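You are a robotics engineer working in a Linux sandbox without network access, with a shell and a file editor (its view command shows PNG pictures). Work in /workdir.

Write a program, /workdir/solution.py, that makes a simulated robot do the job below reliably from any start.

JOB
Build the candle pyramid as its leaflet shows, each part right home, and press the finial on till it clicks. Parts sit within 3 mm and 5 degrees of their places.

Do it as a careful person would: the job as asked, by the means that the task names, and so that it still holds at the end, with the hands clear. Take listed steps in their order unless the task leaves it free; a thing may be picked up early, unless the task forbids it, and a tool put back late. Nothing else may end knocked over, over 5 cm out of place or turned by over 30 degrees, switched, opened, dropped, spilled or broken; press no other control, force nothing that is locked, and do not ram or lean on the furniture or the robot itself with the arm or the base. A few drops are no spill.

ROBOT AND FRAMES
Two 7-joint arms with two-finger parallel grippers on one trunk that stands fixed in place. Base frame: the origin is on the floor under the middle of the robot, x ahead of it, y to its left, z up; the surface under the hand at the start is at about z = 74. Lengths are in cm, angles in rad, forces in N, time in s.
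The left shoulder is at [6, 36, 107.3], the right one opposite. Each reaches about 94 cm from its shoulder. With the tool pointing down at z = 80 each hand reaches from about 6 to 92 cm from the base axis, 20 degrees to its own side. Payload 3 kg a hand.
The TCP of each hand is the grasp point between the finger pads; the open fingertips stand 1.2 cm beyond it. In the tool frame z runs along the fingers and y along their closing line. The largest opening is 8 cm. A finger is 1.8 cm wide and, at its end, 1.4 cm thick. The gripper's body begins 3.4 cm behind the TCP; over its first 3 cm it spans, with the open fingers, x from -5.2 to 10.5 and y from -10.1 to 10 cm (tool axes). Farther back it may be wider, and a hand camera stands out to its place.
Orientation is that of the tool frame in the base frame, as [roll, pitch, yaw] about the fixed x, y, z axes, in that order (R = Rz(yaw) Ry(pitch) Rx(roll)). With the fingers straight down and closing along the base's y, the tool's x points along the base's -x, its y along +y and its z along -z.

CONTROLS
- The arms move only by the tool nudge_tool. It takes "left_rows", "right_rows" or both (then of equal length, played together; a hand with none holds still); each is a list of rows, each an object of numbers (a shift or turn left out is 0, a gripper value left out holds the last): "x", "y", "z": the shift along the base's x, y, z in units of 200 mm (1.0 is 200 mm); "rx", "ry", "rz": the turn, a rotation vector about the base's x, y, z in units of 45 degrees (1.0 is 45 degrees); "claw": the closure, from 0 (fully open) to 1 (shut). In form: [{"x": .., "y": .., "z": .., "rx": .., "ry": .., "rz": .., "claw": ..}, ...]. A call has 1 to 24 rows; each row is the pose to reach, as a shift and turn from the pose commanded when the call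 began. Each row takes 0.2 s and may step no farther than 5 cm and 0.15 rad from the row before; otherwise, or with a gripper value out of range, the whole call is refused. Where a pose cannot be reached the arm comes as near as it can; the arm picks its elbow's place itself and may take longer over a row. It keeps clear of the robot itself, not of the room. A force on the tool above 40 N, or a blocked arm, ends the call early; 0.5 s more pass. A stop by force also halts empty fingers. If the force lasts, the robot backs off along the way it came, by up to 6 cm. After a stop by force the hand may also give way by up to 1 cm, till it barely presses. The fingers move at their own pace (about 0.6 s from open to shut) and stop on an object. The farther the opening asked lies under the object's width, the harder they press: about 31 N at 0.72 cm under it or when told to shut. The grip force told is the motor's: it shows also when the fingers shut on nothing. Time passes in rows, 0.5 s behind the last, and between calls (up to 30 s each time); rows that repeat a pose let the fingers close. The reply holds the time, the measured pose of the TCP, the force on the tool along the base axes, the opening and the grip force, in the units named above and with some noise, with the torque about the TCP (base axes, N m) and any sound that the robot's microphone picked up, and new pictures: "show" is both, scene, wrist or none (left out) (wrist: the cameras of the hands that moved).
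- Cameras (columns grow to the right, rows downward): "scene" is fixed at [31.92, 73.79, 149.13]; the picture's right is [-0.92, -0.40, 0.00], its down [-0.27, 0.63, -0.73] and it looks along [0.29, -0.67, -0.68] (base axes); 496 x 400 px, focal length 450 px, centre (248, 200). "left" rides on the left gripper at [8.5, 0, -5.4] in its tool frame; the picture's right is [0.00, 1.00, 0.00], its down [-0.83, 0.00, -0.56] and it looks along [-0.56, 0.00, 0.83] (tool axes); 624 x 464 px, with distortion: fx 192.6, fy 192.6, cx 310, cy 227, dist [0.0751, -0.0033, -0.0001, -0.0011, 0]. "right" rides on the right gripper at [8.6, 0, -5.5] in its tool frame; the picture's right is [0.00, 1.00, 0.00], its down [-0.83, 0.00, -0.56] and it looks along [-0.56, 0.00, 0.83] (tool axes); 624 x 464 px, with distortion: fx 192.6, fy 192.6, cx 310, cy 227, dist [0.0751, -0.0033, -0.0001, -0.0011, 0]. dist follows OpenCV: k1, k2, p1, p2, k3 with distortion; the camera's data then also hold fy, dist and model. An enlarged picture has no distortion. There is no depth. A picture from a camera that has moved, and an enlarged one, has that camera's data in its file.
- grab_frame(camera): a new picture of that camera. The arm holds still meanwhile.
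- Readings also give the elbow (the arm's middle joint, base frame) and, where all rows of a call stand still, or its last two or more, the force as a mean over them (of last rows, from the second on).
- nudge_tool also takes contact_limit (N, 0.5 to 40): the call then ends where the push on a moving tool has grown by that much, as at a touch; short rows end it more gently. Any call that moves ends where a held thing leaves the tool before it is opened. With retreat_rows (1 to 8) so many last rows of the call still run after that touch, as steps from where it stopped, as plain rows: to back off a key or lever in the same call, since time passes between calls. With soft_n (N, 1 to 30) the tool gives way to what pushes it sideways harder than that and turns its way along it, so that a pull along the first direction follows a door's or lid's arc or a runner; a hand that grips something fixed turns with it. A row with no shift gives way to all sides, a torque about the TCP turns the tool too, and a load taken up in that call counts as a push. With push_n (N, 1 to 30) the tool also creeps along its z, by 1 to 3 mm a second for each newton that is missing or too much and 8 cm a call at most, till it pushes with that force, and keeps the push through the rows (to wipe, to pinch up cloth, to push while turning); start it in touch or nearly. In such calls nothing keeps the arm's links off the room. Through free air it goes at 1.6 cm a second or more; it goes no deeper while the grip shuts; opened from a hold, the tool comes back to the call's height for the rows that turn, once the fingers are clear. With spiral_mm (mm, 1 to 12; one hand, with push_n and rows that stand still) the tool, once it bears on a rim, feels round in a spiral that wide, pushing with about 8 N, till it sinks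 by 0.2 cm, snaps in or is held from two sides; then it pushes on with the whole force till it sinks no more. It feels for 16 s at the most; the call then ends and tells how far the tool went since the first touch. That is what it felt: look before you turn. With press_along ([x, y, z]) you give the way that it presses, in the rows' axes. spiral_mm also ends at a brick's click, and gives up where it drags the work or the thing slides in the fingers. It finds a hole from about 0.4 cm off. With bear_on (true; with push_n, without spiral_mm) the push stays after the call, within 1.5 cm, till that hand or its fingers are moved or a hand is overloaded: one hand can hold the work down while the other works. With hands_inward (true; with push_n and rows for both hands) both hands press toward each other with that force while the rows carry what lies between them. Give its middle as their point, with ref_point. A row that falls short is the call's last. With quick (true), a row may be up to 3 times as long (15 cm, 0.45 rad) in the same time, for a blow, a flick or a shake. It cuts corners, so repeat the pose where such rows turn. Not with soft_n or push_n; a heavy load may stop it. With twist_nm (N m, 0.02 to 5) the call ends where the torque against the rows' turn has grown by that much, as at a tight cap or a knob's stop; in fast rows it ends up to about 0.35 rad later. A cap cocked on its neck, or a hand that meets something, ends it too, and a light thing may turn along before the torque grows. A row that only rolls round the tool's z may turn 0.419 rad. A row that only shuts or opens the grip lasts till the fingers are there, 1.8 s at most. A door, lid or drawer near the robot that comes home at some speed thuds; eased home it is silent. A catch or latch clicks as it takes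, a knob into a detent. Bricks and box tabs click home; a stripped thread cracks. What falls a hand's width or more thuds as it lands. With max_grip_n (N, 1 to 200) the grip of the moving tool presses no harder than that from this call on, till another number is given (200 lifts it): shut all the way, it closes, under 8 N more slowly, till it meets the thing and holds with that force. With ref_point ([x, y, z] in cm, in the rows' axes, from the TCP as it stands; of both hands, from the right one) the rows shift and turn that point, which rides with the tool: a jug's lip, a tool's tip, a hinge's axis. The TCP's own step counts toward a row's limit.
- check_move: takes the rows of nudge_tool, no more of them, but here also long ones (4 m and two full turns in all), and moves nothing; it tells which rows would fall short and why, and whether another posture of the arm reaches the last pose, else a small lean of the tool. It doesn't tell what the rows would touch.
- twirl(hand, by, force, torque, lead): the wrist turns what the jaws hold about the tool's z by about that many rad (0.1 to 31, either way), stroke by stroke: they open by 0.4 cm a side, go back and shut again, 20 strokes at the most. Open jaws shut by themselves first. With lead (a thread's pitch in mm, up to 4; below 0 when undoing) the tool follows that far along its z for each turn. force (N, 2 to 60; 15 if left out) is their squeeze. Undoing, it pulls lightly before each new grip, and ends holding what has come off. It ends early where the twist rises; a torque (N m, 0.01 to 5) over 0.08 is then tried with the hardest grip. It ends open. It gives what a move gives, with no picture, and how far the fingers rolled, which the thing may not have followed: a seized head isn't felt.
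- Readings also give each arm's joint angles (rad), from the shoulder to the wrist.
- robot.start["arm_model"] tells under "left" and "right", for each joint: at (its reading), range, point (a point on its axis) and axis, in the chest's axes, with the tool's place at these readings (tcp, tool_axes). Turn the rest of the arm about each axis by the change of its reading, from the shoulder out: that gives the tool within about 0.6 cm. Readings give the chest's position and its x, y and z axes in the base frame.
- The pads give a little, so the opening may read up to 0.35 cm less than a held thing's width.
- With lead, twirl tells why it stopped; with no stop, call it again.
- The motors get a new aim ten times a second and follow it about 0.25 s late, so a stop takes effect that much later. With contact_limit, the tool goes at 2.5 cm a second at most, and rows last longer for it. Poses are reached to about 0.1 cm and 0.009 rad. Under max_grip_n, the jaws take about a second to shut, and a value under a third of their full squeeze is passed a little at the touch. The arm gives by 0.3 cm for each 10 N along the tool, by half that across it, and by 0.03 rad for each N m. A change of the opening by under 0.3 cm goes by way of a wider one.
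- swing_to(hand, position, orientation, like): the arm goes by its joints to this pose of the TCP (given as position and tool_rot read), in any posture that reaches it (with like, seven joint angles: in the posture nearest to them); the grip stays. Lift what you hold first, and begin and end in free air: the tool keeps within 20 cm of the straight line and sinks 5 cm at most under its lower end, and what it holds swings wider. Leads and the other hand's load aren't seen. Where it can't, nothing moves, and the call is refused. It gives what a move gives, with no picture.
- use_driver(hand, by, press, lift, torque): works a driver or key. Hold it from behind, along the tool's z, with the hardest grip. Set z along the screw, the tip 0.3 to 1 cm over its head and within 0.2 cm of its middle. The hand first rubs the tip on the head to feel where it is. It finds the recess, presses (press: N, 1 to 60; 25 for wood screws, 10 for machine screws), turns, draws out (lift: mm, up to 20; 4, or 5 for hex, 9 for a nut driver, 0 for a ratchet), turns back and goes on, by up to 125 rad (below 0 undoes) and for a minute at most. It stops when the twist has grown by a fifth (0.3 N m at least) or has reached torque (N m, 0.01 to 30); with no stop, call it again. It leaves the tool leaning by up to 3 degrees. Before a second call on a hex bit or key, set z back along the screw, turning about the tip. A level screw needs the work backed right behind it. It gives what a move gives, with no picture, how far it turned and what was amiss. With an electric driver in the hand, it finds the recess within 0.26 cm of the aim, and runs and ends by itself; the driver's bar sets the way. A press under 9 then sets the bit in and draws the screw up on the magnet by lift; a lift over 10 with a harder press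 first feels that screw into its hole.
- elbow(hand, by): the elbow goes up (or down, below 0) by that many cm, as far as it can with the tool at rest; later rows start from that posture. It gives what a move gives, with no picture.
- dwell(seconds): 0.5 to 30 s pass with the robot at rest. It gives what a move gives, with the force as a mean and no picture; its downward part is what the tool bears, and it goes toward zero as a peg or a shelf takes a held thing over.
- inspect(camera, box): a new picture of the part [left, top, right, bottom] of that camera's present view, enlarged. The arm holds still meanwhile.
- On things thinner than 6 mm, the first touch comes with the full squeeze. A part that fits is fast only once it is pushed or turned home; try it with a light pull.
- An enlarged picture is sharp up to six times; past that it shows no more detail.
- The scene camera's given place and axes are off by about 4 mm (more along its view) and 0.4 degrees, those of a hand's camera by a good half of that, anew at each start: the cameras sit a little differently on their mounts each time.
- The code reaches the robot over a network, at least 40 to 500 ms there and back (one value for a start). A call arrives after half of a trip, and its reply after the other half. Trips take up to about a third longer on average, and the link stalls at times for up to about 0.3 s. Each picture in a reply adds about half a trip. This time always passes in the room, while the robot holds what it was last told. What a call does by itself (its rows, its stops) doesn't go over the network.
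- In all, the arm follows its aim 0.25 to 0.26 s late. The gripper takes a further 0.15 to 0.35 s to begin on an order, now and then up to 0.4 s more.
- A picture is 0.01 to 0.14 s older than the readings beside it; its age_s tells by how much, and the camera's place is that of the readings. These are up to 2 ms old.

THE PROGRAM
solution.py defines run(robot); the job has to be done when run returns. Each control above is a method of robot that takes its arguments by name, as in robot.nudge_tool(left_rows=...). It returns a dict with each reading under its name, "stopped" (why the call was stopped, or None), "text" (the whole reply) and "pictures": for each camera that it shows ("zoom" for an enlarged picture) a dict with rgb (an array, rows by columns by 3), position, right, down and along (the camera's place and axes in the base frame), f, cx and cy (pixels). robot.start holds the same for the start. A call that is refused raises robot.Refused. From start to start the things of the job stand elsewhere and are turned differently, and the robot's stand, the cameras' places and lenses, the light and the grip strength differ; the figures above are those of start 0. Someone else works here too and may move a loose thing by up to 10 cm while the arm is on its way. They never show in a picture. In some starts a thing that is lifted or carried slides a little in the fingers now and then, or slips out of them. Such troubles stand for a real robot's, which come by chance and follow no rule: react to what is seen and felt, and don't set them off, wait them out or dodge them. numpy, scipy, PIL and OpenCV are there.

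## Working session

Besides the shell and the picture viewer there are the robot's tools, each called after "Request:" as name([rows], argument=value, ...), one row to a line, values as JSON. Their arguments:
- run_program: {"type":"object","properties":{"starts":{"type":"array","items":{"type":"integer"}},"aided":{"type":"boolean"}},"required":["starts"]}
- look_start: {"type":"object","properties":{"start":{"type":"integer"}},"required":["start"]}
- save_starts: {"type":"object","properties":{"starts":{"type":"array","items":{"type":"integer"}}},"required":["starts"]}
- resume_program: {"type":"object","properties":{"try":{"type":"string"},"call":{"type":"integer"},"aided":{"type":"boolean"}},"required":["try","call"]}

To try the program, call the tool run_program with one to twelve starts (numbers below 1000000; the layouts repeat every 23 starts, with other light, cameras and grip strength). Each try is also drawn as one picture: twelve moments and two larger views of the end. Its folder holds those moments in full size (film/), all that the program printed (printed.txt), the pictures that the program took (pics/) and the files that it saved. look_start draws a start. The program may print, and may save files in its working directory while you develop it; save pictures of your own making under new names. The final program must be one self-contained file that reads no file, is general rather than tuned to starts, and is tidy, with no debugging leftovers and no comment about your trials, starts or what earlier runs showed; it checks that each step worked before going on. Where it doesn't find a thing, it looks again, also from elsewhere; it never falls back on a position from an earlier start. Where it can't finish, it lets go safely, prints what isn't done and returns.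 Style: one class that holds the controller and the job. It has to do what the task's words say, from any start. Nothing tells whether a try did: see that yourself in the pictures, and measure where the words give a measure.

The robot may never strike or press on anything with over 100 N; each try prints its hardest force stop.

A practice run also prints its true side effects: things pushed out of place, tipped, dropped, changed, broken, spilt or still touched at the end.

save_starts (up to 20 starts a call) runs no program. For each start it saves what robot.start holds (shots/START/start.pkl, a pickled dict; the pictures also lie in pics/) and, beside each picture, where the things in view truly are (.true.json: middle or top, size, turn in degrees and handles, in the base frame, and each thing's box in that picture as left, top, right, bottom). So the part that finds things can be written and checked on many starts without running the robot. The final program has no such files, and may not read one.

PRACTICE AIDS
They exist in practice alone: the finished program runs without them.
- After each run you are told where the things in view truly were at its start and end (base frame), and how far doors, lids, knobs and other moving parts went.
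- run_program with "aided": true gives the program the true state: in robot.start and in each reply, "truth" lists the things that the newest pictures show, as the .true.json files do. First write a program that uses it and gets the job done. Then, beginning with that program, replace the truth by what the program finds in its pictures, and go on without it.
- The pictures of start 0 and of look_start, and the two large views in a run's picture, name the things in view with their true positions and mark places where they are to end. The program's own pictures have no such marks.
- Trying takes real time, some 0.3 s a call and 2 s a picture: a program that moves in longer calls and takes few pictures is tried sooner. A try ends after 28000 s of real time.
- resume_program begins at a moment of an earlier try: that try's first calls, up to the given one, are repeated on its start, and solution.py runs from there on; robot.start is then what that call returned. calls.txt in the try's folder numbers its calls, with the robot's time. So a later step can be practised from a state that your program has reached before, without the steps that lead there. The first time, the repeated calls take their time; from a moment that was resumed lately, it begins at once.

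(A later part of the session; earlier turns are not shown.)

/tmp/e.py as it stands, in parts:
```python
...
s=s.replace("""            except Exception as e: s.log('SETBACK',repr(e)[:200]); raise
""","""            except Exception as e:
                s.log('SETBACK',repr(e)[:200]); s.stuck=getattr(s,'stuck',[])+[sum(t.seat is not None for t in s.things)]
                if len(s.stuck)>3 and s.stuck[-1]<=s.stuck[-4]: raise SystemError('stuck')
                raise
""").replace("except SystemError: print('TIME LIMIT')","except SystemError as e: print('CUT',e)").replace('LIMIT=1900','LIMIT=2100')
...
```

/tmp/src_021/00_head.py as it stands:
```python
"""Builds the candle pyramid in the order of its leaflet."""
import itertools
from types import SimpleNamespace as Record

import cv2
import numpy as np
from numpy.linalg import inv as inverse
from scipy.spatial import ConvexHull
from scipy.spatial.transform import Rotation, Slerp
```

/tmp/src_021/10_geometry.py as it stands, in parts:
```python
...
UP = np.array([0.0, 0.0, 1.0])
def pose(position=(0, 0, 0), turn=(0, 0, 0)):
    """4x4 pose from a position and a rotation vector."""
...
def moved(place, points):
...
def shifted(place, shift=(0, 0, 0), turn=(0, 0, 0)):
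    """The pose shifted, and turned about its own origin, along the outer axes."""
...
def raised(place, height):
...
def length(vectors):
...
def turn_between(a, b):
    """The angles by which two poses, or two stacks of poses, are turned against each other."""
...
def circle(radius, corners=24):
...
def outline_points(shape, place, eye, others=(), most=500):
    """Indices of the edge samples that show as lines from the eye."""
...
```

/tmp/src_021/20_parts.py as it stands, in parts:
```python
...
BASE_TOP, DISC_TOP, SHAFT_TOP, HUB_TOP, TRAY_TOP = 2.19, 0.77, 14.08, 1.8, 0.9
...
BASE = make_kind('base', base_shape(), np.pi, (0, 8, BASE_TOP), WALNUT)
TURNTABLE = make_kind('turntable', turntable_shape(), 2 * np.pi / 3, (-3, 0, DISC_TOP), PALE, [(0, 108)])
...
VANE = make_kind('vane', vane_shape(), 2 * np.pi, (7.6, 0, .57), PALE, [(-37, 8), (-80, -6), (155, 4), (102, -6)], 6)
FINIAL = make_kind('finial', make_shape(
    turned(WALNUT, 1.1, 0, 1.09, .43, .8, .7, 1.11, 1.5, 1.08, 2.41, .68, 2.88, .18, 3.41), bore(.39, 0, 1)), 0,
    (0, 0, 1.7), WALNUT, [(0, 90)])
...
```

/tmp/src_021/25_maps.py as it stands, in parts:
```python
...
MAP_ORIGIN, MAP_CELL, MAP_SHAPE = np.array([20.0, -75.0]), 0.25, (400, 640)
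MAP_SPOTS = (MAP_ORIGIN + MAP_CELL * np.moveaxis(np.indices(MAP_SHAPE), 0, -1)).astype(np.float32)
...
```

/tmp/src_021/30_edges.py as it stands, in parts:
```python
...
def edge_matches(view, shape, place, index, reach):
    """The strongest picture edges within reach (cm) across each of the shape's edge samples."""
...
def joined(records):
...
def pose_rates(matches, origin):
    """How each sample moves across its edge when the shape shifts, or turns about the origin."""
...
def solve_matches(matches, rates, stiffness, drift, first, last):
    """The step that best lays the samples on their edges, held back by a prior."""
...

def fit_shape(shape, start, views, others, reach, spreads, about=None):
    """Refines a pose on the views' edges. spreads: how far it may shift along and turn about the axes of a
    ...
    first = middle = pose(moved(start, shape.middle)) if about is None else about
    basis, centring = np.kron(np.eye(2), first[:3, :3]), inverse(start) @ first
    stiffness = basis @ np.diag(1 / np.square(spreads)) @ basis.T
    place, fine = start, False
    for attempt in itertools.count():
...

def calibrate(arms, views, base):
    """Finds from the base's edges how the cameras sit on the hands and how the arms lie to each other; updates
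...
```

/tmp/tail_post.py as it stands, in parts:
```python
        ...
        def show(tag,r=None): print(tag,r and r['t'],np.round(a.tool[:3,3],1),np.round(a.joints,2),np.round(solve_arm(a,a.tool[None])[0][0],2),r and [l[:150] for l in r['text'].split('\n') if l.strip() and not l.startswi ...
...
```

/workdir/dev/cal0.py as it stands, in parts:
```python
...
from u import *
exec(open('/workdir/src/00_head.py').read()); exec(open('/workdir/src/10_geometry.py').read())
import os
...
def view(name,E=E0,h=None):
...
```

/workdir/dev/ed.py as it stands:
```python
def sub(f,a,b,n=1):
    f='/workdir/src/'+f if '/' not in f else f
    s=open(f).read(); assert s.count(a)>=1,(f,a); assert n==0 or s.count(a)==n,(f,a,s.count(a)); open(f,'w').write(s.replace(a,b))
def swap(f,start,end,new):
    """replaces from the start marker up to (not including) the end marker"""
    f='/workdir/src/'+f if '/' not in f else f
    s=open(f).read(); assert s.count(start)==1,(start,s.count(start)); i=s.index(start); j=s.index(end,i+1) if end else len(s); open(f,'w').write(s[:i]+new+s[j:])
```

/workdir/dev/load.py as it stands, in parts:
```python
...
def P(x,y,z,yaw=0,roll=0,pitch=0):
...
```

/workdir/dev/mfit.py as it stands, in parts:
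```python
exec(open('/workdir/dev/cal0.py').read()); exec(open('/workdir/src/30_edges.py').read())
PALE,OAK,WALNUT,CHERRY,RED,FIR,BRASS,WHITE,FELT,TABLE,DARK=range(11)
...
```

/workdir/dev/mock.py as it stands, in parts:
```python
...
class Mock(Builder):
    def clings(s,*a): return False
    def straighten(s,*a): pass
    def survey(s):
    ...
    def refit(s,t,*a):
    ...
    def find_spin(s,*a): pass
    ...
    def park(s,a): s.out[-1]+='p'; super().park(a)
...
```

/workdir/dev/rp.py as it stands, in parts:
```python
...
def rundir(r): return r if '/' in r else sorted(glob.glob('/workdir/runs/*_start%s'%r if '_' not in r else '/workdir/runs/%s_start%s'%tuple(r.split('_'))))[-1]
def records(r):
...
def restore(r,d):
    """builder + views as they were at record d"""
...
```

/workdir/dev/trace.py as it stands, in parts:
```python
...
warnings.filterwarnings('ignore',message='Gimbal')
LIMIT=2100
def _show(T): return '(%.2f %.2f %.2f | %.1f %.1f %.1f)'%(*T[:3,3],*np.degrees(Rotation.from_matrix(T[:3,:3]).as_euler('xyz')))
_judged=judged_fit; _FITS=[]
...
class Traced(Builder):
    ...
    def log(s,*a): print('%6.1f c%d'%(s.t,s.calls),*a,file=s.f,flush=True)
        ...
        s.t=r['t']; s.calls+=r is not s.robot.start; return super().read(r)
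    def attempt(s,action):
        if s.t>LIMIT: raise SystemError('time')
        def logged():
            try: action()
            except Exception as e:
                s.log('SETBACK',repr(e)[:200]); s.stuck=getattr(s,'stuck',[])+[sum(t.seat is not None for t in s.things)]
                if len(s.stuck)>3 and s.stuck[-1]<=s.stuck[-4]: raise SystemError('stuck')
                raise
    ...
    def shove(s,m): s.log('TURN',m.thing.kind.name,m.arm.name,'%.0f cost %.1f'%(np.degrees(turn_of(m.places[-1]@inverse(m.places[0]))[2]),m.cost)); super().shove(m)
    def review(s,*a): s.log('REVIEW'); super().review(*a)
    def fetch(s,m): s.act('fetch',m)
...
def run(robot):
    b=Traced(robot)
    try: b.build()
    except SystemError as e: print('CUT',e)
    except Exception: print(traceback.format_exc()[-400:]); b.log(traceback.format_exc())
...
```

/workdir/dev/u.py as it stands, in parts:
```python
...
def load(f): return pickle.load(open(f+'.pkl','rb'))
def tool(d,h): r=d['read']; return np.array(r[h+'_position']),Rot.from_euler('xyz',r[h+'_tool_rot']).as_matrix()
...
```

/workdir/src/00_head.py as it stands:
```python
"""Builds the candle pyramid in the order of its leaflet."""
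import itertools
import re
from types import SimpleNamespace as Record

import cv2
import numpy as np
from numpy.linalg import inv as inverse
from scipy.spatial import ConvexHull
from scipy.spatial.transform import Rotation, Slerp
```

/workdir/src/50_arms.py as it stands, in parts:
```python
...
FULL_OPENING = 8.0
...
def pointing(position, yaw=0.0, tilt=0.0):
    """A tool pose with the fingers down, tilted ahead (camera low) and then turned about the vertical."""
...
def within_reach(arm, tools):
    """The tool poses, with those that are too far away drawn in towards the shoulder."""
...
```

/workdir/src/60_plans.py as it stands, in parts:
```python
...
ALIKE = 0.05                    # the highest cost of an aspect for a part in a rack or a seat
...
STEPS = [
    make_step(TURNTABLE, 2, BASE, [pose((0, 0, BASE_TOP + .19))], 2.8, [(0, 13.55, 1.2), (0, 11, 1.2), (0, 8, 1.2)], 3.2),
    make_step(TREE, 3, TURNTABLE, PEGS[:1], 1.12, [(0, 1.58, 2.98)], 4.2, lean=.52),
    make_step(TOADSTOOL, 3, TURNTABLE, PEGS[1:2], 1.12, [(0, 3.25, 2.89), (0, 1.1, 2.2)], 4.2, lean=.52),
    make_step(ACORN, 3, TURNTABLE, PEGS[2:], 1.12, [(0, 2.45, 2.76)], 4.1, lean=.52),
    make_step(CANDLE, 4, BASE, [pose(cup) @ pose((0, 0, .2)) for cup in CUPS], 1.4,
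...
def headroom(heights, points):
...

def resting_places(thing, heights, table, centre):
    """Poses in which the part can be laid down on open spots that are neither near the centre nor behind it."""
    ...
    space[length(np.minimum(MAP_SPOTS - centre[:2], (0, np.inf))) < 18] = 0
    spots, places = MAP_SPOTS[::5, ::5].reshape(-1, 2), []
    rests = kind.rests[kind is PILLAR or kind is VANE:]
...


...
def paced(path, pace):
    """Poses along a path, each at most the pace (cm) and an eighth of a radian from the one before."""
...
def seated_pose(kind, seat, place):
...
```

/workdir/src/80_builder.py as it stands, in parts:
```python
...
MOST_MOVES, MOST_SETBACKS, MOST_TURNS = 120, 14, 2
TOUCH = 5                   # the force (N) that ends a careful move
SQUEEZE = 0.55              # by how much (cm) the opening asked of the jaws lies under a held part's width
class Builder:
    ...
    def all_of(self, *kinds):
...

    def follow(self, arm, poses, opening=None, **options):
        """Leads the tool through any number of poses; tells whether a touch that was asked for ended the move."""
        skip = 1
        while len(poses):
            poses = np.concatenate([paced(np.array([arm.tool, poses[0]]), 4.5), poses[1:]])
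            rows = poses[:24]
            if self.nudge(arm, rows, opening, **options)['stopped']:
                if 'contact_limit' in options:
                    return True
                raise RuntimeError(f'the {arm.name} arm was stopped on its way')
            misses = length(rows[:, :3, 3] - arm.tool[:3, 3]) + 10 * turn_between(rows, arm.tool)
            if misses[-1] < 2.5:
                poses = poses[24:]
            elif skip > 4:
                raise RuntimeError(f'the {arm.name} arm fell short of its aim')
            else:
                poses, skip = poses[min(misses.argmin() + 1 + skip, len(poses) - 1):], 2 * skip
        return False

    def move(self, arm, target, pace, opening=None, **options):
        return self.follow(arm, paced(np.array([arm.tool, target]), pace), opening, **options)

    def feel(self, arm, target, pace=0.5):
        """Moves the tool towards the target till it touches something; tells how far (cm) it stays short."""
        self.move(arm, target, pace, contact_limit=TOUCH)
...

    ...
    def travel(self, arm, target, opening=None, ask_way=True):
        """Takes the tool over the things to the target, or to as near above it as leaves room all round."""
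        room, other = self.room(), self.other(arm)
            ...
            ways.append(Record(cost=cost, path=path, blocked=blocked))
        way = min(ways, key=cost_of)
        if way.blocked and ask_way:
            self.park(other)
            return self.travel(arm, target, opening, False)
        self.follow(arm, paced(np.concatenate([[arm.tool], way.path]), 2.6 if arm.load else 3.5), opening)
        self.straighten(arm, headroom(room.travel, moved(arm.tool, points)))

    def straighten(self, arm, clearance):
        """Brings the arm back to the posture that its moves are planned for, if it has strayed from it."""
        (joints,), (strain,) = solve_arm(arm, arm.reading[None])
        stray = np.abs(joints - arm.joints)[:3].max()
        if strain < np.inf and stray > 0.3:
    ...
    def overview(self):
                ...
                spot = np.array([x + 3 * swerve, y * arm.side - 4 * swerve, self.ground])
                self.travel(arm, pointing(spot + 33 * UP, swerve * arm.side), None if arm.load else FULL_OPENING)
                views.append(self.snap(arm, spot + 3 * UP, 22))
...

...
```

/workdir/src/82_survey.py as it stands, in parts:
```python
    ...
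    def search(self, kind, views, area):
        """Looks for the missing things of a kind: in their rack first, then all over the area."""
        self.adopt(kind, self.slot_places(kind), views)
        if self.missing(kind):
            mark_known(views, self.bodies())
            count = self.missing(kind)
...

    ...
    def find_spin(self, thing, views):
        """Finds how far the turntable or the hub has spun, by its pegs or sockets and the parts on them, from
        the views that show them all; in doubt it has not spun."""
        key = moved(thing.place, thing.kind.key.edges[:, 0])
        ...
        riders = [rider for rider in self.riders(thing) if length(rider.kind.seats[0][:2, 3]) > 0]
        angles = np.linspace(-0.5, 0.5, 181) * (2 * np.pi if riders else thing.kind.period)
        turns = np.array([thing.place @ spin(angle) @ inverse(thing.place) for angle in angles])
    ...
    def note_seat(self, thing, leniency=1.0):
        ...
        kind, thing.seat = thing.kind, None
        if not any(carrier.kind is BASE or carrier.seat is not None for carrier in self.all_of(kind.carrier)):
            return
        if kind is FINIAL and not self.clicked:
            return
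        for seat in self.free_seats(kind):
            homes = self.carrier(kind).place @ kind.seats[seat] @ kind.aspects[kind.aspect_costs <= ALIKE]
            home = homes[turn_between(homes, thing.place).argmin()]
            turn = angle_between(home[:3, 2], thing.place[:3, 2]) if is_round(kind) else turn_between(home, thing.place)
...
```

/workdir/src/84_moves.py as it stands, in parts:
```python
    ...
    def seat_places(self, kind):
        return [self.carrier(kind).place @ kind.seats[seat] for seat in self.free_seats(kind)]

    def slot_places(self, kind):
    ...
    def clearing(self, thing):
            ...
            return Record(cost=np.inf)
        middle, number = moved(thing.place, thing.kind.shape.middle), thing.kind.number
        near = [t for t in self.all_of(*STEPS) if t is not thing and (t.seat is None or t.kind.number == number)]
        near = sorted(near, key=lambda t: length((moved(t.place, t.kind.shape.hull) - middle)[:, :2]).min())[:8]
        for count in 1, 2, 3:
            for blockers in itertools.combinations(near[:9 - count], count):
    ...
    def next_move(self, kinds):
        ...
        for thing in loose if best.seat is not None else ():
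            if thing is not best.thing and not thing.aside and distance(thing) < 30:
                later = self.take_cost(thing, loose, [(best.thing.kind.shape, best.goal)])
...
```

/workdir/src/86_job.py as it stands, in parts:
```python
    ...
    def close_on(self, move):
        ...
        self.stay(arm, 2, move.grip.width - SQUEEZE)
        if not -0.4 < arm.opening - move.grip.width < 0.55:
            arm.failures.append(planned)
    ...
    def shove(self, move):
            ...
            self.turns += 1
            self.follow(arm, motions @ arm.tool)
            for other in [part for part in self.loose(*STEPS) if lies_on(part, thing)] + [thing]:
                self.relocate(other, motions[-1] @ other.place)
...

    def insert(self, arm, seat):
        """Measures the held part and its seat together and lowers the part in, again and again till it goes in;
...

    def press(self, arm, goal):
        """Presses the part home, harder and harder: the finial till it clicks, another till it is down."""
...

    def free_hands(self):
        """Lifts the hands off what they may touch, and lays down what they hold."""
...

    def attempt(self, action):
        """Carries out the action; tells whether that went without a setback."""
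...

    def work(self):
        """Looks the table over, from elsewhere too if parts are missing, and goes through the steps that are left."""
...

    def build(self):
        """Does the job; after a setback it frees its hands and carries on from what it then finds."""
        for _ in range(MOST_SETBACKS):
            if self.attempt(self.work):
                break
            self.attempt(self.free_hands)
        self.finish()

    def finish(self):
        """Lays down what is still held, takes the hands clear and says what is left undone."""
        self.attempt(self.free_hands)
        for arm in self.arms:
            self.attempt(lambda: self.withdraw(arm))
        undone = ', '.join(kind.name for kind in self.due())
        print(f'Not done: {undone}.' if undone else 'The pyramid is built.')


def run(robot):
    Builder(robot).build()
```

```bash
cd /workdir && export OMP_NUM_THREADS=1 && python - <<'EOF'
exec(open('/workdir/dev/ed.py').read())
sub('00_head.py','from scipy.spatial import ConvexHull','from scipy.linalg import block_diag\nfrom scipy.spatial import ConvexHull')
sub('30_edges.py','''def fit_shape(shape, start''','''def stiffness_of(spreads, about):
    """The prior of a pose that may shift along and turn about the axes of another by the spreads."""
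    basis = np.kron(np.eye(2), about[:3, :3])
    return basis @ np.diag(1 / np.square(spreads)) @ basis.T


def fit_shape(shape, start''')
sub('30_edges.py','''    basis, centring = np.kron(np.eye(2), first[:3, :3]), inverse(start) @ first
    stiffness = basis @ np.diag(1 / np.square(spreads)) @ basis.T
''','''    stiffness, centring = stiffness_of(spreads, first), inverse(start) @ first
''')
sub('30_edges.py','''def calibrate(arms''','''def register(view, anchor, bodies, others):
    """Shifts a view till it agrees with the anchor view on where the bodies are, each given with its shape, its
    place, and the spreads and the pose about which it may move; moves the bodies to suit."""
    stiffness = block_diag(*[stiffness_of(body.spreads, body.about) for body in bodies], np.eye(3) / 0.15 ** 2)
    total = np.zeros(len(stiffness))
    for reach in .5, .3, .2, .12:
        found, rates = [], []
        for (k, body), seen in itertools.product(enumerate(bodies), (anchor, view)):
            covers = [*others, *seen.hands, *[(b.shape, b.place) for b in bodies if b is not body]]
            index = outline_points(body.shape, body.place, seen.place[:3, 3], covers)
            matches = edge_matches(seen, body.shape, body.place, index, reach)
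            if matches:
                own = np.kron(np.eye(len(bodies))[k], pose_rates(matches, body.about[:3, 3]))
                rates.append(np.c_[own, -matches.normals * (seen is view)])
                found.append(matches)
        if not found:
            return
        step, _ = solve_matches(joined(found), np.vstack(rates), stiffness, total, reach / 2, max(reach / 6, 0.015))
        total, view.place = total + step, shifted(view.place, step[-3:])
        for body, motion in zip(bodies, step[:-3].reshape(-1, 2, 3)):
            body.place = shifted(body.about, *motion) @ inverse(body.about) @ body.place


def calibrate(arms''')
EOF
cat > dev/t_reg.py <<'EOF'
"""t_reg.py RUN_START [kinds]: old vs registered estimate of part-over-seat offset per insertion attempt"""
exec(open('/workdir/dev/rp.py').read().split("if __name__")[0])
import re
def attempts(r):
    L=open(rundir(r)+'/log.txt').read().split('\n'); o=[]
    for i,l in enumerate(L):
        m=re.search(r'fit#(\d+) (.*) held',l)
        if m and 'seated' in L[i-1]+L[i-2] or m and 'base loose' in L[i-1]:
            for j in range(i+1,min(i+6,len(L))):
                h=re.search(r'bring \(0.14, inf\) rest \[(.*)\]',L[j])
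                if h: o.append((int(m[1]),m[2],[float(x) for x in h[1].split()])); break
    return o
for r in sys.argv[1].split(','):
  R=records(r)
  for n,name,rest in attempts(r):
    if sys.argv[2:] and name not in sys.argv[2:]: continue
    d=R[n-1]; res=[]
    if d['about'] is None: continue
    for mode in 0,1:
        b,vs=restore(r,d); c=b.things[d['thing']]; t=b.things[R[n]['thing']]; arm=b.holder(t); about=d['about']; seat=inverse(c.place)@about
        if mode:
            t0=time.time()
            if c.kind.key: b.find_spin(c,vs)
            own,other=vs[::arm.side]; p=other.place
            bodies=[Record(shape=c.kind.shape,place=c.place,spreads=SEATED if c.seat is not None else FLAT,about=about),Record(shape=t.kind.shape,place=t.place,spreads=HELD,about=arm.tool)]
            register(other,own,bodies,b.bodies(c,t)); sh=(other.place-p)[:3,3]; t0=time.time()-t0
            b.relocate(c,bodies[0].place); b.relocate(t,bodies[1].place)
            res.append(moved(inverse(about),t.place[:3,3])-moved(inverse(about),(c.place@seat)[:3,3]))
        b.refit(c,vs,about); b.refit(t,vs)
        res.append(moved(inverse(about),t.place[:3,3])-moved(inverse(about),(c.place@seat)[:3,3]))
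    print(r,n,name,'IN  ' if rest[2]<1 else 'MISS','miss',about[:3,:3].T[:2,:2]@rest[:2],'new-old',res[2]-res[0],'joint-old',res[1]-res[0],'shift',sh,'%.1fs'%t0,flush=True)
EOF
python dev/t_reg.py 025_103 vane 2>&1 | cut -c1-170 | head -50
```

```text
025_103 162 vane IN   miss [0.05 0.01] new-old [-0.   -0.09 -0.05] joint-old [-0.   -0.1  -0.05] shift [ 0.1   0.02 -0.06] 0.2s
025_103 176 vane MISS miss [-0.09  0.04] new-old [-0.02 -0.01  0.01] joint-old [-0.  0.  0.] shift [-0.   -0.02 -0.02] 0.3s
025_103 178 vane IN   miss [0.02 0.1 ] new-old [-0.    0.    0.01] joint-old [-0.01  0.    0.01] shift [-0.03  0.01  0.01] 0.3s
025_103 215 vane IN   miss [-0.1   0.04] new-old [ 0.08  0.01 -0.03] joint-old [ 0.08  0.01 -0.03] shift [-0.05 -0.07 -0.01] 0.4s
025_103 224 vane MISS miss [-0.01 -0.03] new-old [-0.08  0.01 -0.09] joint-old [-0.07  0.01 -0.1 ] shift [ 0.1  -0.01 -0.08] 0.4s
025_103 226 vane MISS miss [-0.07  0.02] new-old [-0.13  0.02 -0.02] joint-old [-0.13  0.02 -0.03] shift [ 0.11 -0.03 -0.09] 0.3s
025_103 228 vane MISS miss [-0.07  0.04] new-old [-0.11  0.01 -0.02] joint-old [-0.11  0.01 -0.03] shift [ 0.09 -0.04 -0.09] 0.3s
025_103 230 vane MISS miss [-0.04 -0.03] new-old [-0.12  0.02 -0.01] joint-old [-0.12  0.02 -0.03] shift [ 0.1  -0.03 -0.09] 0.4s
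025_103 232 vane MISS miss [ 0.06 -0.08] new-old [-0.2   0.04 -0.01] joint-old [-0.19  0.04 -0.03] shift [ 0.12 -0.04 -0.09] 0.4s
025_103 234 vane MISS miss [0.06 0.  ] new-old [-0.17  0.03 -0.02] joint-old [-0.17  0.03 -0.03] shift [ 0.13 -0.02 -0.08] 0.4s
025_103 236 vane MISS miss [ 0.06 -0.02] new-old [-0.19  0.03 -0.  ] joint-old [-0.18  0.02 -0.03] shift [ 0.11 -0.05 -0.08] 0.4s
025_103 238 vane MISS miss [0.03 0.01] new-old [-0.16  0.03 -0.03] joint-old [-0.16  0.03 -0.04] shift [ 0.09 -0.05 -0.05] 0.4s
025_103 286 vane IN   miss [ 0.15 -0.01] new-old [0.01 0.   0.  ] joint-old [ 0.01  0.   -0.  ] shift [-0.06 -0.05 -0.  ] 0.4s
025_103 310 vane IN   miss [ 0.08 -0.04] new-old [-0.04  0.    0.01] joint-old [-0.04  0.    0.01] shift [-0.01 -0.05  0.01] 0.4s
025_103 350 vane MISS miss [-0.  -0.1] new-old [ 0.07  0.02 -0.1 ] joint-old [ 0.09  0.02 -0.13] shift [ 0.01  0.09 -0.09] 0.4s
025_103 352 vane MISS miss [ 0.02 -0.06] new-old [ 0.02 -0.01 -0.01] joint-old [ 0.03 -0.01 -0.03] shift [ 0.02  0.08 -0.04] 0.4s
025_103 354 vane MISS miss [ 0.03 -0.22] new-old [ 0.04 -0.05 -0.04] joint-old [ 0.03 -0.06 -0.19] shift [ 0.    0.   -0.06] 0.5s
025_103 356 vane MISS miss [ 0.02 -0.31] new-old [0.   0.03 0.01] joint-old [-0.   -0.02 -0.01] shift [-0.    0.   -0.01] 0.5s
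025_103 358 vane MISS miss [ 0.02 -0.24] new-old [-0.03 -0.01  0.02] joint-old [-0.02 -0.02 -0.  ] shift [ 0.01 -0.   -0.02] 0.4s
025_103 360 vane MISS miss [ 0.26 -0.22] new-old [0.01 0.01 0.  ] joint-old [0.01 0.01 0.  ] shift [ 0.02 -0.04 -0.03] 0.4s
025_103 362 vane MISS miss [ 0.26 -0.25] new-old [ 0.04  0.01 -0.03] joint-old [ 0.02  0.01 -0.48] shift [ 0.02  0.02 -0.08] 0.4s
025_103 364 vane MISS miss [ 0.11 -0.3 ] new-old [-0.22  0.02  0.03] joint-old [ 0.04  0.02 -0.3 ] shift [-0.01 -0.07  0.04] 0.5s
```

```bash
cd /workdir && export OMP_NUM_THREADS=1 && (python dev/t_reg.py 025_94,025_98,025_99,025_102 > /tmp/r1.txt 2>&1 & python dev/t_reg.py 025_104,025_110,025_112,025_113,025_114 > /tmp/r2.txt 2>&1; wait); cat /tmp/r1.txt /tmp/r2.txt > /tmp/r.txt; python - <<'EOF'
import re,numpy as np,collections
D=collections.defaultdict(list)
for l in open('/tmp/r.txt'):
    m=re.match(r'(\S+) (\d+) (.*?) (IN  |MISS) miss \[(.*?)\] new-old \[(.*?)\] joint-old \[(.*?)\] shift \[(.*?)\]',l)
    if not m: print(l[:150]); continue
    v=[np.array(m[k].split(),float) for k in (5,6,7,8)]
    D[m[3],m[4]].append((np.hypot(*v[0]),np.hypot(*(v[0]+v[1][:2])),np.hypot(*v[1][:2]),np.linalg.norm(v[3])))
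    if np.hypot(*v[1][:2])>.1: print(l[:150].rstrip())
for k in sorted(D): a=np.array(D[k]); print(k,len(a),'old %.3f new %.3f diff %.3f shift %.3f'%tuple(a.mean(0)))
EOF
```

```text
025_94 212 vane IN   miss [-0.04  0.07] new-old [ 0.03 -0.11  0.04] joint-old [ 0.02 -0.09  0.03] shift [-0.02  0.01  0.04] 0.4s
025_98 92 candle MISS miss [ 0.13 -0.01] new-old [-0.13 -0.04  0.04] joint-old [-0.14 -0.04  0.05] shift [-0.05 -0.05 -0.01] 0.1s
025_98 94 candle MISS miss [-0.06 -0.06] new-old [-0.1  -0.01  0.03] joint-old [-0.1  -0.01  0.03] shift [-0.04 -0.04 -0.  ] 0.1s
025_98 150 hub MISS miss [-0.02 -0.01] new-old [ 0.04  0.12 -0.08] joint-old [ 0.04  0.12 -0.08] shift [-0.1   0.05 -0.04] 0.1s
025_98 152 hub MISS miss [-0.   -0.07] new-old [ 0.04  0.13 -0.08] joint-old [ 0.04  0.13 -0.08] shift [-0.11  0.04 -0.05] 0.1s
025_99 173 vane IN   miss [0.   0.08] new-old [-0.18 -0.04  0.09] joint-old [-0.19 -0.04  0.11] shift [ 0.05 -0.03  0.01] 0.4s
025_102 137 bridge bar IN   miss [ 0.05 -0.02] new-old [ 0.13 -0.02 -0.12] joint-old [ 0.15 -0.01 -0.16] shift [ 0.02  0.11 -0.12] 0.1s
025_102 151 hub IN   miss [ 0.06 -0.  ] new-old [-0.06  0.1   0.01] joint-old [-0.05  0.06  0.02] shift [ 0.03 -0.03  0.04] 0.1s
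025_102 160 vane MISS miss [ 0.09 -0.  ] new-old [-0.12 -0.   -0.05] joint-old [-0.12  0.   -0.05] shift [-0.1   0.01 -0.08] 0.3s
025_102 166 vane IN   miss [0.09 0.05] new-old [-0.11  0.   -0.07] joint-old [-0.11 -0.   -0.07] shift [-0.09  0.01 -0.09] 0.3s
025_102 193 vane MISS miss [0.07 0.13] new-old [ 0.18 -0.2   0.11] joint-old [ 0.17 -0.19  0.1 ] shift [0.   0.01 0.07] 0.4s
025_102 195 vane IN   miss [0.12 0.01] new-old [ 0.14 -0.14  0.08] joint-old [ 0.13 -0.13  0.06] shift [-0.   -0.01  0.04] 0.4s
025_110 158 vane IN   miss [0.15 0.02] new-old [-0.1  -0.01 -0.  ] joint-old [-0.1  -0.01 -0.  ] shift [-0.1  -0.02  0.01] 0.4s
025_110 167 vane IN   miss [ 0.07 -0.06] new-old [ 0.07  0.1  -0.09] joint-old [ 0.06  0.08 -0.07] shift [ 0.06  0.04 -0.03] 0.3s
025_110 194 vane IN   miss [0.08 0.01] new-old [-0.15 -0.07  0.05] joint-old [-0.15 -0.06  0.05] shift [-0.07 -0.1  -0.01] 0.6s
025_112 189 vane IN   miss [-0.08 -0.07] new-old [ 0.09 -0.05 -0.07] joint-old [ 0.08 -0.05 -0.06] shift [ 0.03 -0.08 -0.01] 0.6s
025_114 45 fir tree MISS miss [ 0.09 -0.06] new-old [-0.   -0.11  0.04] joint-old [-0.   -0.11  0.03] shift [-0.12 -0.02 -0.06] 0.4s
025_114 47 fir tree MISS miss [-0.09  0.  ] new-old [-0.02 -0.11  0.03] joint-old [-0.01 -0.11  0.03] shift [-0.11 -0.03 -0.07] 0.4s
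025_114 162 hub IN   miss [-0.01  0.04] new-old [ 0.11  0.07 -0.04] joint-old [ 0.11  0.07 -0.04] shift [-0.11 -0.01 -0.04] 0.1s
025_114 193 vane IN   miss [ 0.16 -0.01] new-old [-0.12 -0.   -0.12] joint-old [-0.12 -0.01 -0.12] shift [-0.13 -0.   -0.08] 0.4s
025_114 241 finial MISS miss [-0.01 -0.01] new-old [0.26 0.08 0.02] joint-old [0.25 0.08 0.01] shift [ 0.01 -0.02  0.01] 0.5s
025_114 249 finial MISS miss [-0.07  0.02] new-old [ 0.14 -0.02  0.01] joint-old [ 0.11 -0.04  0.02] shift [ 0.04 -0.01  0.05] 0.5s
('acorn', 'IN  ') 9 old 0.063 new 0.063 diff 0.027 shift 0.079
('acorn', 'MISS') 2 old 0.097 new 0.106 diff 0.010 shift 0.058
('bridge bar', 'IN  ') 9 old 0.052 new 0.080 diff 0.052 shift 0.105
('bridge bar', 'MISS') 1 old 0.251 new 0.307 diff 0.060 shift 0.100
('candle', 'IN  ') 36 old 0.043 new 0.047 diff 0.014 shift 0.041
('candle', 'MISS') 8 old 0.110 new 0.106 diff 0.044 shift 0.046
('finial', 'IN  ') 7 old 0.068 new 0.072 diff 0.029 shift 0.061
('finial', 'MISS') 8 old 0.080 new 0.110 diff 0.075 shift 0.049
('fir tree', 'IN  ') 9 old 0.059 new 0.062 diff 0.026 shift 0.078
('fir tree', 'MISS') 2 old 0.099 new 0.174 diff 0.111 shift 0.135
('hub', 'IN  ') 9 old 0.041 new 0.066 diff 0.064 shift 0.073
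('hub', 'MISS') 3 old 0.083 new 0.133 diff 0.112 shift 0.101
('pillar', 'IN  ') 18 old 0.065 new 0.064 diff 0.016 shift 0.054
('pillar', 'MISS') 1 old 0.094 new 0.092 diff 0.028 shift 0.077
('toadstool', 'IN  ') 9 old 0.059 new 0.060 diff 0.023 shift 0.083
('turntable', 'IN  ') 9 old 0.069 new 0.070 diff 0.011 shift 0.074
('vane', 'IN  ') 53 old 0.070 new 0.074 diff 0.045 shift 0.063
('vane', 'MISS') 12 old 0.124 new 0.140 diff 0.075 shift 0.088
```

```bash
cd /workdir && export OMP_NUM_THREADS=1 && python - <<'EOF'
exec(open('/workdir/dev/rp.py').read().split("if __name__")[0])
R=records('025_113'); d=R[31]; b,vs=restore('025_113',d); t=b.things[d['thing']]; arm=b.arms[0]
arm.tool=P(86.28,26.11,95.64,171.2,-179.3,7.3); g=inverse(t.place)@P(86.36,26.10,88.32,171.2,-179.3,7.2); arm.load=t; arm.grip=Record(tool=g,width=1.2,cost=0); t.place=arm.tool@inverse(g)
h=b.heights(t); pl=resting_places(t,h,b.table,b.centre()); print(len(pl),[show(p) for p in pl][:5])
print(b.move_aside(t).cost)
EOF
```

```text
10 ['(91.25 35.00 73.99 | 0.0 0.0 0.0)', '(60.00 -40.00 73.99 | 0.0 0.0 0.0)', '(86.93 35.00 79.73 | 180.0 72.0 180.0)', '(90.54 33.04 79.73 | 180.0 72.0 -135.0)', '(91.25 30.68 79.73 | 180.0 72.0 -90.0)']
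inf
```

```bash
cd /workdir && python - <<'EOF'
import re,glob,collections,numpy as np
D=collections.defaultdict(list)
for f in sorted(glob.glob('runs/02[145]_start*/log.txt')):
    cur=None
    for l in open(f):
        m=re.search(r'FETCH (.*?) (left|right) cost \S+ seat \S+ (aside)? ?grip \((\S+) \S+ (\S+)',l)
        if m: cur=m[1]; continue
        m=re.search(r'cmd . 2 \{\} .* w (\S+) (\S+)',l)
        if cur and m: D[cur].append((float(m[1]),float(m[2]))); cur=None
for k,v in D.items():
    a=np.array(v); print(k,len(a),np.round(np.percentile(a[:,0],[0,3,10,50,90,100]),2),np.round(np.percentile(a[:,1],[0,3,10,50,90,100]),0))
EOF
```

```text
turntable 31 [1.08 1.09 1.1  1.13 1.17 1.17] [ 9. 13. 16. 22. 30. 39.]
acorn 32 [2.6  2.61 2.64 2.66 2.69 2.71] [13. 14. 15. 21. 30. 39.]
toadstool 31 [2.08 2.61 2.68 2.72 2.77 2.79] [12. 12. 13. 19. 24. 31.]
fir tree 48 [1.35 1.44 1.73 2.84 2.89 4.25] [ 0.  0. 11. 18. 28. 43.]
candle 92 [1.23 1.27 1.3  1.32 1.36 1.39] [13. 14. 16. 23. 35. 41.]
pillar 48 [1.64 1.65 1.67 1.71 1.74 1.77] [13. 13. 15. 22. 37. 45.]
bridge bar 23 [2.31 2.31 2.31 2.34 2.36 2.37] [14. 15. 16. 22. 36. 40.]
hub 22 [5.66 5.66 5.66 5.71 5.85 5.86] [12. 13. 16. 22. 35. 44.]
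vane 185 [0.76 1.1  1.11 1.14 1.55 1.6 ] [ 6. 15. 17. 24. 39. 45.]
finial 23 [2.04 2.04 2.04 2.07 2.1  2.12] [12. 13. 14. 17. 23. 32.]
```

```bash
cd /workdir && export OMP_NUM_THREADS=1 && python - <<'EOF'
exec(open('/workdir/dev/ed.py').read())
# follow / travel
swap('80_builder.py','    def follow(self','    def feel(self','''    def follow(self, arm, poses, opening=None, **options):
        """Leads the tool through any number of poses, or up to a touch that was asked for; tells whether it could."""
        skip = 1
        while len(poses):
            poses = np.concatenate([paced(np.array([arm.tool, poses[0]]), 4.5), poses[1:]])
            rows = poses[:24]
            if self.nudge(arm, rows, opening, **options)['stopped']:
                if 'contact_limit' in options:
                    return True
                raise RuntimeError(f'the {arm.name} arm was stopped on its way')
            misses = length(rows[:, :3, 3] - arm.tool[:3, 3]) + 10 * turn_between(rows, arm.tool)
            if misses[-1] < 2.5:
                poses = poses[24:]
            elif skip > 4:
                return False
            else:
                poses, skip = poses[min(misses.argmin() + 1 + skip, len(poses) - 1):], 2 * skip
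        return True

    def move(self, arm, target, pace, **options):
        if not self.follow(arm, paced(np.array([arm.tool, target]), pace), **options):
            raise RuntimeError(f'the {arm.name} arm fell short of its aim')

''')
swap('80_builder.py','        way = min(ways, key=cost_of)','    def straighten','''        way = min(ways, key=cost_of)
        poses = paced(np.concatenate([[arm.tool], way.path]), 2.6 if arm.load else 3.5)
        arrived = not (way.blocked and ask_way) and self.follow(arm, poses, opening)
        self.straighten(arm, headroom(room.travel, moved(arm.tool, points)))
        if not arrived:
            if not ask_way:
                raise RuntimeError(f'the {arm.name} arm fell short of its aim')
            self.park(other)
            self.travel(arm, target, opening, False)

''')
sub('80_builder.py','''        """Takes the tool over the things to the target, or to as near above it as leaves room all round."""''','''        """Takes the tool over the things to the target, or to as near above it as leaves room all round; where
        it doesn't get there, the other arm makes way."""''')
sub('86_job.py','''            self.follow(arm, motions @ arm.tool)
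''','''            if not self.follow(arm, motions @ arm.tool):
                raise RuntimeError(f'the {thing.kind.name} could not be led all the way')
''')
sub('86_job.py','if not -0.4 < arm.opening','if not -0.35 < arm.opening')
# search at seats, hub spin
swap('82_survey.py','        """Looks for the missing things of a kind','        if self.missing(kind):\n            mark','''        """Looks for the missing things of a kind: in their rack and on their seats first, then all over the area."""
        self.adopt(kind, self.slot_places(kind) + self.seat_places(kind), views)
''')
sub('84_moves.py','''        return [self.carrier(kind).place @ kind.seats[seat] for seat in self.free_seats(kind)]
''','''        carriers = [carrier for carrier in self.all_of(kind.carrier) if carrier.kind is BASE or carrier.seat is not None]
        return [carrier.place @ kind.seats[seat] for carrier in carriers for seat in self.free_seats(kind)]
''')
sub('82_survey.py','''        if not any(carrier.kind is BASE or carrier.seat is not None for carrier in self.all_of(kind.carrier)):
            return
        if kind is FINIAL and not self.clicked:
            return
        for seat in self.free_seats(kind):
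            homes = self.carrier(kind).place @ kind.seats[seat] @ kind.aspects[kind.aspect_costs <= ALIKE]
''','''        if kind is FINIAL and not self.clicked:
            return
        for seat, place in zip(self.free_seats(kind), self.seat_places(kind)):
            homes = place @ kind.aspects[kind.aspect_costs <= ALIKE]
''')
sub('82_survey.py','''        the views that show them all; in doubt it has not spun."""''','''        the views that show them all; of turns that look alike, it takes the least."""''')
sub('82_survey.py','(2 * np.pi if riders else thing.kind.period)','(2 * np.pi if riders and thing.kind is TURNTABLE else thing.kind.period)')
# shutting in
sub('84_moves.py','''        middle, number = moved(thing.place, thing.kind.shape.middle), thing.kind.number
        near = [t for t in self.all_of(*STEPS) if t is not thing and (t.seat is None or t.kind.number == number)]
''','''        middle, number = moved(thing.place, thing.kind.shape.middle), thing.kind.number
        near = [t for t in self.all_of(*STEPS) if t is not thing
                and (t.seat is None or t.kind.number == number and t.kind is not VANE)]
''')
sub('84_moves.py','distance(thing) < 30','distance(thing) < 42')
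# insertion
swap('86_job.py','    def insert(self','    def press(self','''    def measure_over_seat(self, arm, goal):
        """Measures the held part and the carrier of its seat, each by itself and then against each other."""
        thing, carrier = arm.load, self.carrier(arm.load.kind)
        views = self.seat_views(thing.kind, goal)
        self.must_refit(carrier, views, goal)
        self.must_refit(thing, views)
        bodies = [Record(shape=carrier.kind.shape, place=carrier.place, about=goal,
                         spreads=FLAT if carrier.kind is BASE else SEATED),
                  Record(shape=thing.kind.shape, place=thing.place, about=arm.tool, spreads=HELD)]
        register(*views[::-arm.side], bodies, self.bodies(carrier, thing))
        self.relocate(carrier, bodies[0].place)
        self.relocate(thing, bodies[1].place)

    def insert(self, arm, seat):
        """Lowers the held part into its seat: as measured, then beside that, and at last feeling round for it;
        tells whether the seat has stayed under the part."""
        thing, kind = arm.load, arm.load.kind
        carrier, entered = self.carrier(kind), min(kind.depth - 0.45, 0.8)

        def goal(height=0.0, beside=(0, 0)):
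            return seated_pose(kind, carrier.place @ seat, thing.place) @ pose((*beside, height))

        for beside, spiral in PROBES:
            if self.bring(arm, goal(kind.depth + 0.6)) > 1:
                break
            self.measure_over_seat(arm, goal())
            if length((goal(kind.depth + 0.6) - thing.place)[:3, 3]) > 1.2:
                self.feel(arm, raised(arm.tool, 3))
                return False
            self.bring(arm, goal(kind.depth + 0.35, beside))
            self.bring(arm, goal(-0.3, beside), 0.14, np.inf)
            if spiral and self.height_over(arm, goal()) > entered:
                down = -goal()[:3, 2]
                self.stay(arm, 4, push_n=8, spiral_mm=spiral, press_along=down.tolist())
                self.feel(arm, shifted(arm.tool, (self.height_over(arm, goal()) + 0.3) * down), 0.14)
            if self.height_over(arm, goal()) < entered or kind is FINIAL and self.clicked:
                return True
            self.feel(arm, raised(arm.tool, kind.depth + 0.4 - self.height_over(arm, goal())))
        arm.failures.append(goal() @ arm.grip.tool)
        raise RuntimeError(f'the {kind.name} would not go in')

''')
sub('80_builder.py','''TOUCH = 5 ''','''# The tries at setting a part in: how far (cm) beside its seat as measured, and how wide (mm) it feels round.
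PROBES = [((0, 0), 0)] * 3 + [(beside, 0) for beside in circle(0.14, 4)] + [((0, 0), 3), ((0, 0), 5)]
TOUCH = 5 ''')
# setting down
swap('60_plans.py','def resting_places','    spots, places =','''def open_space(heights, table, centre):
    """For each cell that is neither near the centre nor behind it, how far the low and level ground reaches round."""
    level = cv2.morphologyEx(heights, cv2.MORPH_GRADIENT, np.ones((3, 3))) < 0.1
    level &= table & (heights < heights.min() + TRAY_TOP + 0.3)
    space = MAP_CELL * cv2.distanceTransform(np.uint8(level), cv2.DIST_L2, 5)
    return space * (length(np.minimum(MAP_SPOTS - centre[:2], (0, np.inf))) >= 18)


def resting_places(thing, heights, table, centre):
    """Poses in which the part can be laid down on open spots."""
    kind, space = thing.kind, open_space(heights, table, centre)
''')
swap('86_job.py','    def free_hands(self','    def attempt(self','''    def set_down(self, arm):
        """Lowers what the hand holds onto an open spot near by, by feel alone, and lets go."""
        thing, shape = arm.load, arm.load.kind.shape
        ways = MAP_SPOTS - moved(thing.place, shape.middle)[:2]
        space = np.minimum(open_space(self.heights(), self.table, self.centre()), shape.radius + 2)
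        scores = space - 0.1 * length(ways) - 0.05 * length(MAP_SPOTS - arm.points[1, :2])
        self.attempt(self.travel, arm, shifted(arm.tool, (*ways.reshape(-1, 2)[scores.argmax()], 0)))
        self.feel(arm, raised(arm.tool, self.ground - arm.tool[2, 3]))
        self.let_go(arm, thing.place)
        self.forget(thing)

    def free_hand(self, arm):
        """Lifts the hand off what it may touch, and lays down what it holds."""
        if arm.tool[2, 3] < self.ground + 24:
            self.feel(arm, within_reach(arm, raised(arm.tool, 4)[None])[0])
        if arm.load:
            move = self.move_aside(arm.load)
            if move.cost < np.inf:
                self.attempt(self.lay_down, move)
        if arm.load:
            self.set_down(arm)

''')
swap('86_job.py','    def attempt(self','    def work(self','''    def attempt(self, action, *arguments):
        """Carries out the action; tells whether that went without a setback."""
        try:
            action(*arguments)
        except Exception as trouble:
            print(f'Setback: {trouble}')
            return False
        return True

''')
swap('86_job.py','    def build(self','def run(robot','''    def build(self):
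        """Does the job; after a setback it frees its hands and carries on from what it then finds."""
        for _ in range(MOST_SETBACKS):
            if self.attempt(self.work):
                break
            for arm in self.arms:
                self.attempt(self.free_hand, arm)
        self.finish()

    def finish(self):
        """Lays down what is still held, takes the hands clear and says what is left undone."""
        for action, arm in itertools.product((self.free_hand, self.park), self.arms):
            self.attempt(action, arm)
        undone = ', '.join(kind.name for kind in self.due())
        print(f'Not done: {undone}.' if undone else 'The pyramid is built.')


''')
sub('80_builder.py',"self.travel(arm, pointing(spot + 33 * UP, swerve * arm.side), None if arm.load else FULL_OPENING)","self.travel(arm, pointing(spot + 33 * UP, swerve * arm.side), None if arm.load else FULL_OPENING)")
sub('/workdir/dev/trace.py','''    def attempt(s,action):
        if s.t>LIMIT: raise SystemError('time')
        def logged():
            try: action()
            except Exception as e:
                s.log('SETBACK',repr(e)[:200]);''','''    def attempt(s,action,*a):
        if s.t>LIMIT: raise Cut('time')
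        def logged():
            try: action(*a)
            except Exception as e:
                s.log('SETBACK',repr(e)[:200], '' if isinstance(e,RuntimeError) else traceback.format_exc());''')
sub('/workdir/dev/trace.py',"raise SystemError('stuck')","raise Cut('stuck')")
sub('/workdir/dev/trace.py',"raise SystemError('time')","raise Cut('time')")
sub('/workdir/dev/trace.py',"except SystemError as e","except Cut as e")
sub('/workdir/dev/trace.py',"LIMIT=2100\n","LIMIT=2400\nclass Cut(BaseException): pass\n_register=register\ndef register(view,*a):\n    old=view.place; _register(view,*a); _B[0].log('   reg',np.round((view.place-old)[:3,3],2))\n_B=[]\n")
sub('/workdir/dev/trace.py',"b=Traced(robot)","b=Traced(robot); _B.append(b)")
sub('/workdir/dev/trace.py',"    def review(s,*a)","    def set_down(s,a): s.log('SET_DOWN',a.load.kind.name); super().set_down(a)\n    def review(s,*a)")
EOF
grep -n "self.move(" src/*.py | cut -c1-170; grep -n "seat_places\|free_seats" src/*.py | cut -c1-190; cat dev/mock.py
```

```text
src/80_builder.py:132:        self.move(arm, target, pace, contact_limit=TOUCH)
src/80_builder.py:213:        self.move(arm, shifted(arm.tool, (0, -5 * arm.side, 0)), 2.5)
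src/86_job.py:52:        self.move(arm, raised(start, 3.5), 0.7)
src/86_job.py:179:                self.move(arm, shifted(arm.tool, -(0.4 + force / 15) * goal[:3, 2]), 0.14, contact_limit=force)
src/82_survey.py:27:        self.adopt(kind, self.slot_places(kind) + self.seat_places(kind), views)
src/82_survey.py:190:        for seat, place in zip(self.free_seats(kind), self.seat_places(kind)):
src/84_moves.py:3:    def free_seats(self, kind):
src/84_moves.py:6:    def seat_places(self, kind):
src/84_moves.py:8:        return [carrier.place @ kind.seats[seat] for carrier in carriers for seat in self.free_seats(kind)]
src/84_moves.py:73:        places = [] if arm and is_wedged(arm) else self.seat_places(kind)
src/84_moves.py:74:        return Record(**vars(self.best_move(thing, self.heights(thing), places, seats=self.free_seats(kind))), aside=False)
src/84_moves.py:90:            onward = handling(self.arms, room, kind, self.seat_places(kind), grips, 0)[0].min(1)
src/86_job.py:214:        return [kind for kind in STEPS if self.free_seats(kind)]
exec(open('/workdir/dev/load.py').read())
KINDS={k.name:k for k in [BASE,VANE_TRAY,CANDLE_TRAY,LEAFLET]+STEPS}
class Fake:
    Refused=ValueError
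    def __init__(s,st):
        s.start=pickle.load(open(f'/workdir/shots/{st}/start.pkl','rb')); s.r=dict(s.start); s.arms={h:make_arm(h,s.start) for h in('left','right')}; s.t=0; s.width=1; s.bad=0; s.b=None
    def nudge_tool(s,left_rows=None,right_rows=None,**k):
        h='left' if left_rows else 'right'; rows=left_rows or right_rows; T=tool_pose(h,s.r); last=T; assert len(rows)<=24; Ns=[]
        for r in rows:
            N=shifted(T,20*np.array([r['x'],r['y'],r['z']]),np.pi/4*np.array([r['rx'],r['ry'],r['rz']])); assert length(N[:3,3]-last[:3,3])<=5 and turn_between(N,last)<=.15; last=N; Ns.append(N)
        q,c=solve_arm(s.arms[h],np.array(Ns)); s.bad+=np.isinf(c).sum()
        s.t+=.2*len(rows)+.8
        if 'claw' in r: s.r[h+'_width']=max(8*(1-r['claw']),s.width); s.r[h+'_gripper_force']=20
        s.r[h+'_position']=N[:3,3]; s.r[h+'_tool_rot']=Rotation.from_matrix(N[:3,:3]).as_euler('xyz'); s.r[h+'_joint angles']=q[-1]; s.r['stopped']=None; s.r['text']=''; return s.r
    def elbow(s,**k): return s.r
class Mock(Builder):
    def clings(s,*a): return False
    def straighten(s,*a): pass
    def survey(s):
        if not s.things:
            d=pickle.load(open(f'/workdir/dev/lay{s.st}.pkl','rb')); s.things=[Record(kind=KINDS[n],place=p,seat=None,aside=False) for n,p in d['things']]; s.clutter=d['clutter']; s.table=d['table']; s.out=[]; s.ground=float(s.clutter.min())
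        elif s.surveys==0: raise SystemError
    def snap(s,*a): return None
    def refit(s,t,*a):
        if s.holder(t): s.relocate(t,t.place)
        return True
    def find_spin(s,*a): pass
    def fetch(s,m):
        assert len(s.out)<34
        s.robot.width=m.grip.width-.05+.4*(m.thing.kind is VANE and turn_between(m.aspect,np.eye(4))>.4); s.out.append('%s%s%s%.0f'%(m.thing.kind.name[:3],m.arm.name[0].upper()+('/' if m.skew else '')+('D' if s.stands_fast(m.thing) and m.thing.kind is VANE and turn_between(m.aspect,np.eye(4))>.1 else ''),'*' if m.aside else '~' if m.seat is None else '',m.cost)); super().fetch(m)
    def lay_down(s,m):
        super().lay_down(m)
        if m.arm.load: return
        s.out[-1]+="v"; m.thing.place=righted(m.thing.kind,m.rest); assert len(s.out)<34; s.fall(m.thing)
    def fall(s,t):
        if t.kind is VANE and t.place[2,0]<-.7:
            s.out[-1]+='TIP'; tip=moved(t.place,np.array([10.47,0,.57])); p=spin(heading(t.place))@VANE.rests[1]; p[:3,3]=tip-p[:3,:3]@[10.47,0,.57]; t.place=settled(VANE.shape,p[None],s.floor())[0]
    def lifts_rack(s,*a): return False
    def press(s,arm,goal): s.clicked=arm.load.kind is FINIAL
    def shove(s,m): s.out.append('%s%s%.0f(%.0f)'%(m.thing.kind.name[:4].upper(),m.arm.name[0].upper(),np.degrees(turn_of(m.places[-1]@inverse(m.places[0]))[2]),m.cost)); s.robot.width=m.grip.width-.05; super().shove(m); assert len(s.out)<34
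    def side_views(s,*a): return []
    def take_post(s,*a):
        ok=super().take_post(*a)
        if not ok: s.out[-1]+='?'
        return ok
    def park(s,a): s.out[-1]+='p'; super().park(a)
if __name__=='__main__':
  for st in map(int,sys.argv[1:]):
    t=time.process_time(); b=Mock(Fake(st)); b.st=st
    try: b.build()
    except (SystemError,AssertionError): pass
    pickle.dump(dict(things=[(t.kind.name,t.place) for t in b.things],seats=[t.seat for t in b.things],clutter=b.clutter,table=b.table),open(f'/tmp/end{st}.pkl','wb'))
    print(st,'cpu %.0f sim %.0f bad %d'%(time.process_time()-t,b.robot.t,b.robot.bad),*b.out,flush=True)
```

```bash
cd /workdir && export OMP_NUM_THREADS=1 && sed -i 's/^class Fake:/def register(*a): pass\nclass Fake:/; s/except (SystemError,AssertionError): pass/except Cut: pass/; s/raise SystemError/raise Cut/; s/assert len(s.out)<34/cut(len(s.out)<34)/g' dev/mock.py && sed -i 's/^def register/class Cut(BaseException): pass\ndef cut(ok):\n    if not ok: raise Cut\ndef register/' dev/mock.py && cp runs/025_start98/lay1.pkl dev/lay6.pkl && (timeout 570 python dev/mock.py 6 & timeout 570 python dev/rp.py 025_103 311 312; wait)
```

```text
311 hub True (65.68 -3.38 90.45 | -1.1 -1.6 116.9) (65.66 -3.41 90.45 | -0.7 -1.3 116.2)
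312 vane True (63.65 -3.36 92.26 | -1.5 0.2 176.8) (63.66 -3.32 92.36 | -0.9 2.0 177.3)
The pyramid is built.
6 cpu 238 sim 899 bad 0 turL0 acoL2 firL11p canL*6v pilL*15v toaL14 canL0 canL1 canL0 canL0 vanL*24pv pilL0 pilL4 briR2p hubR1 vanL4p vanL6 vanL2p vanR3p vanL*17pv vanL4 vanR~15v vanR5p finR0pp
```

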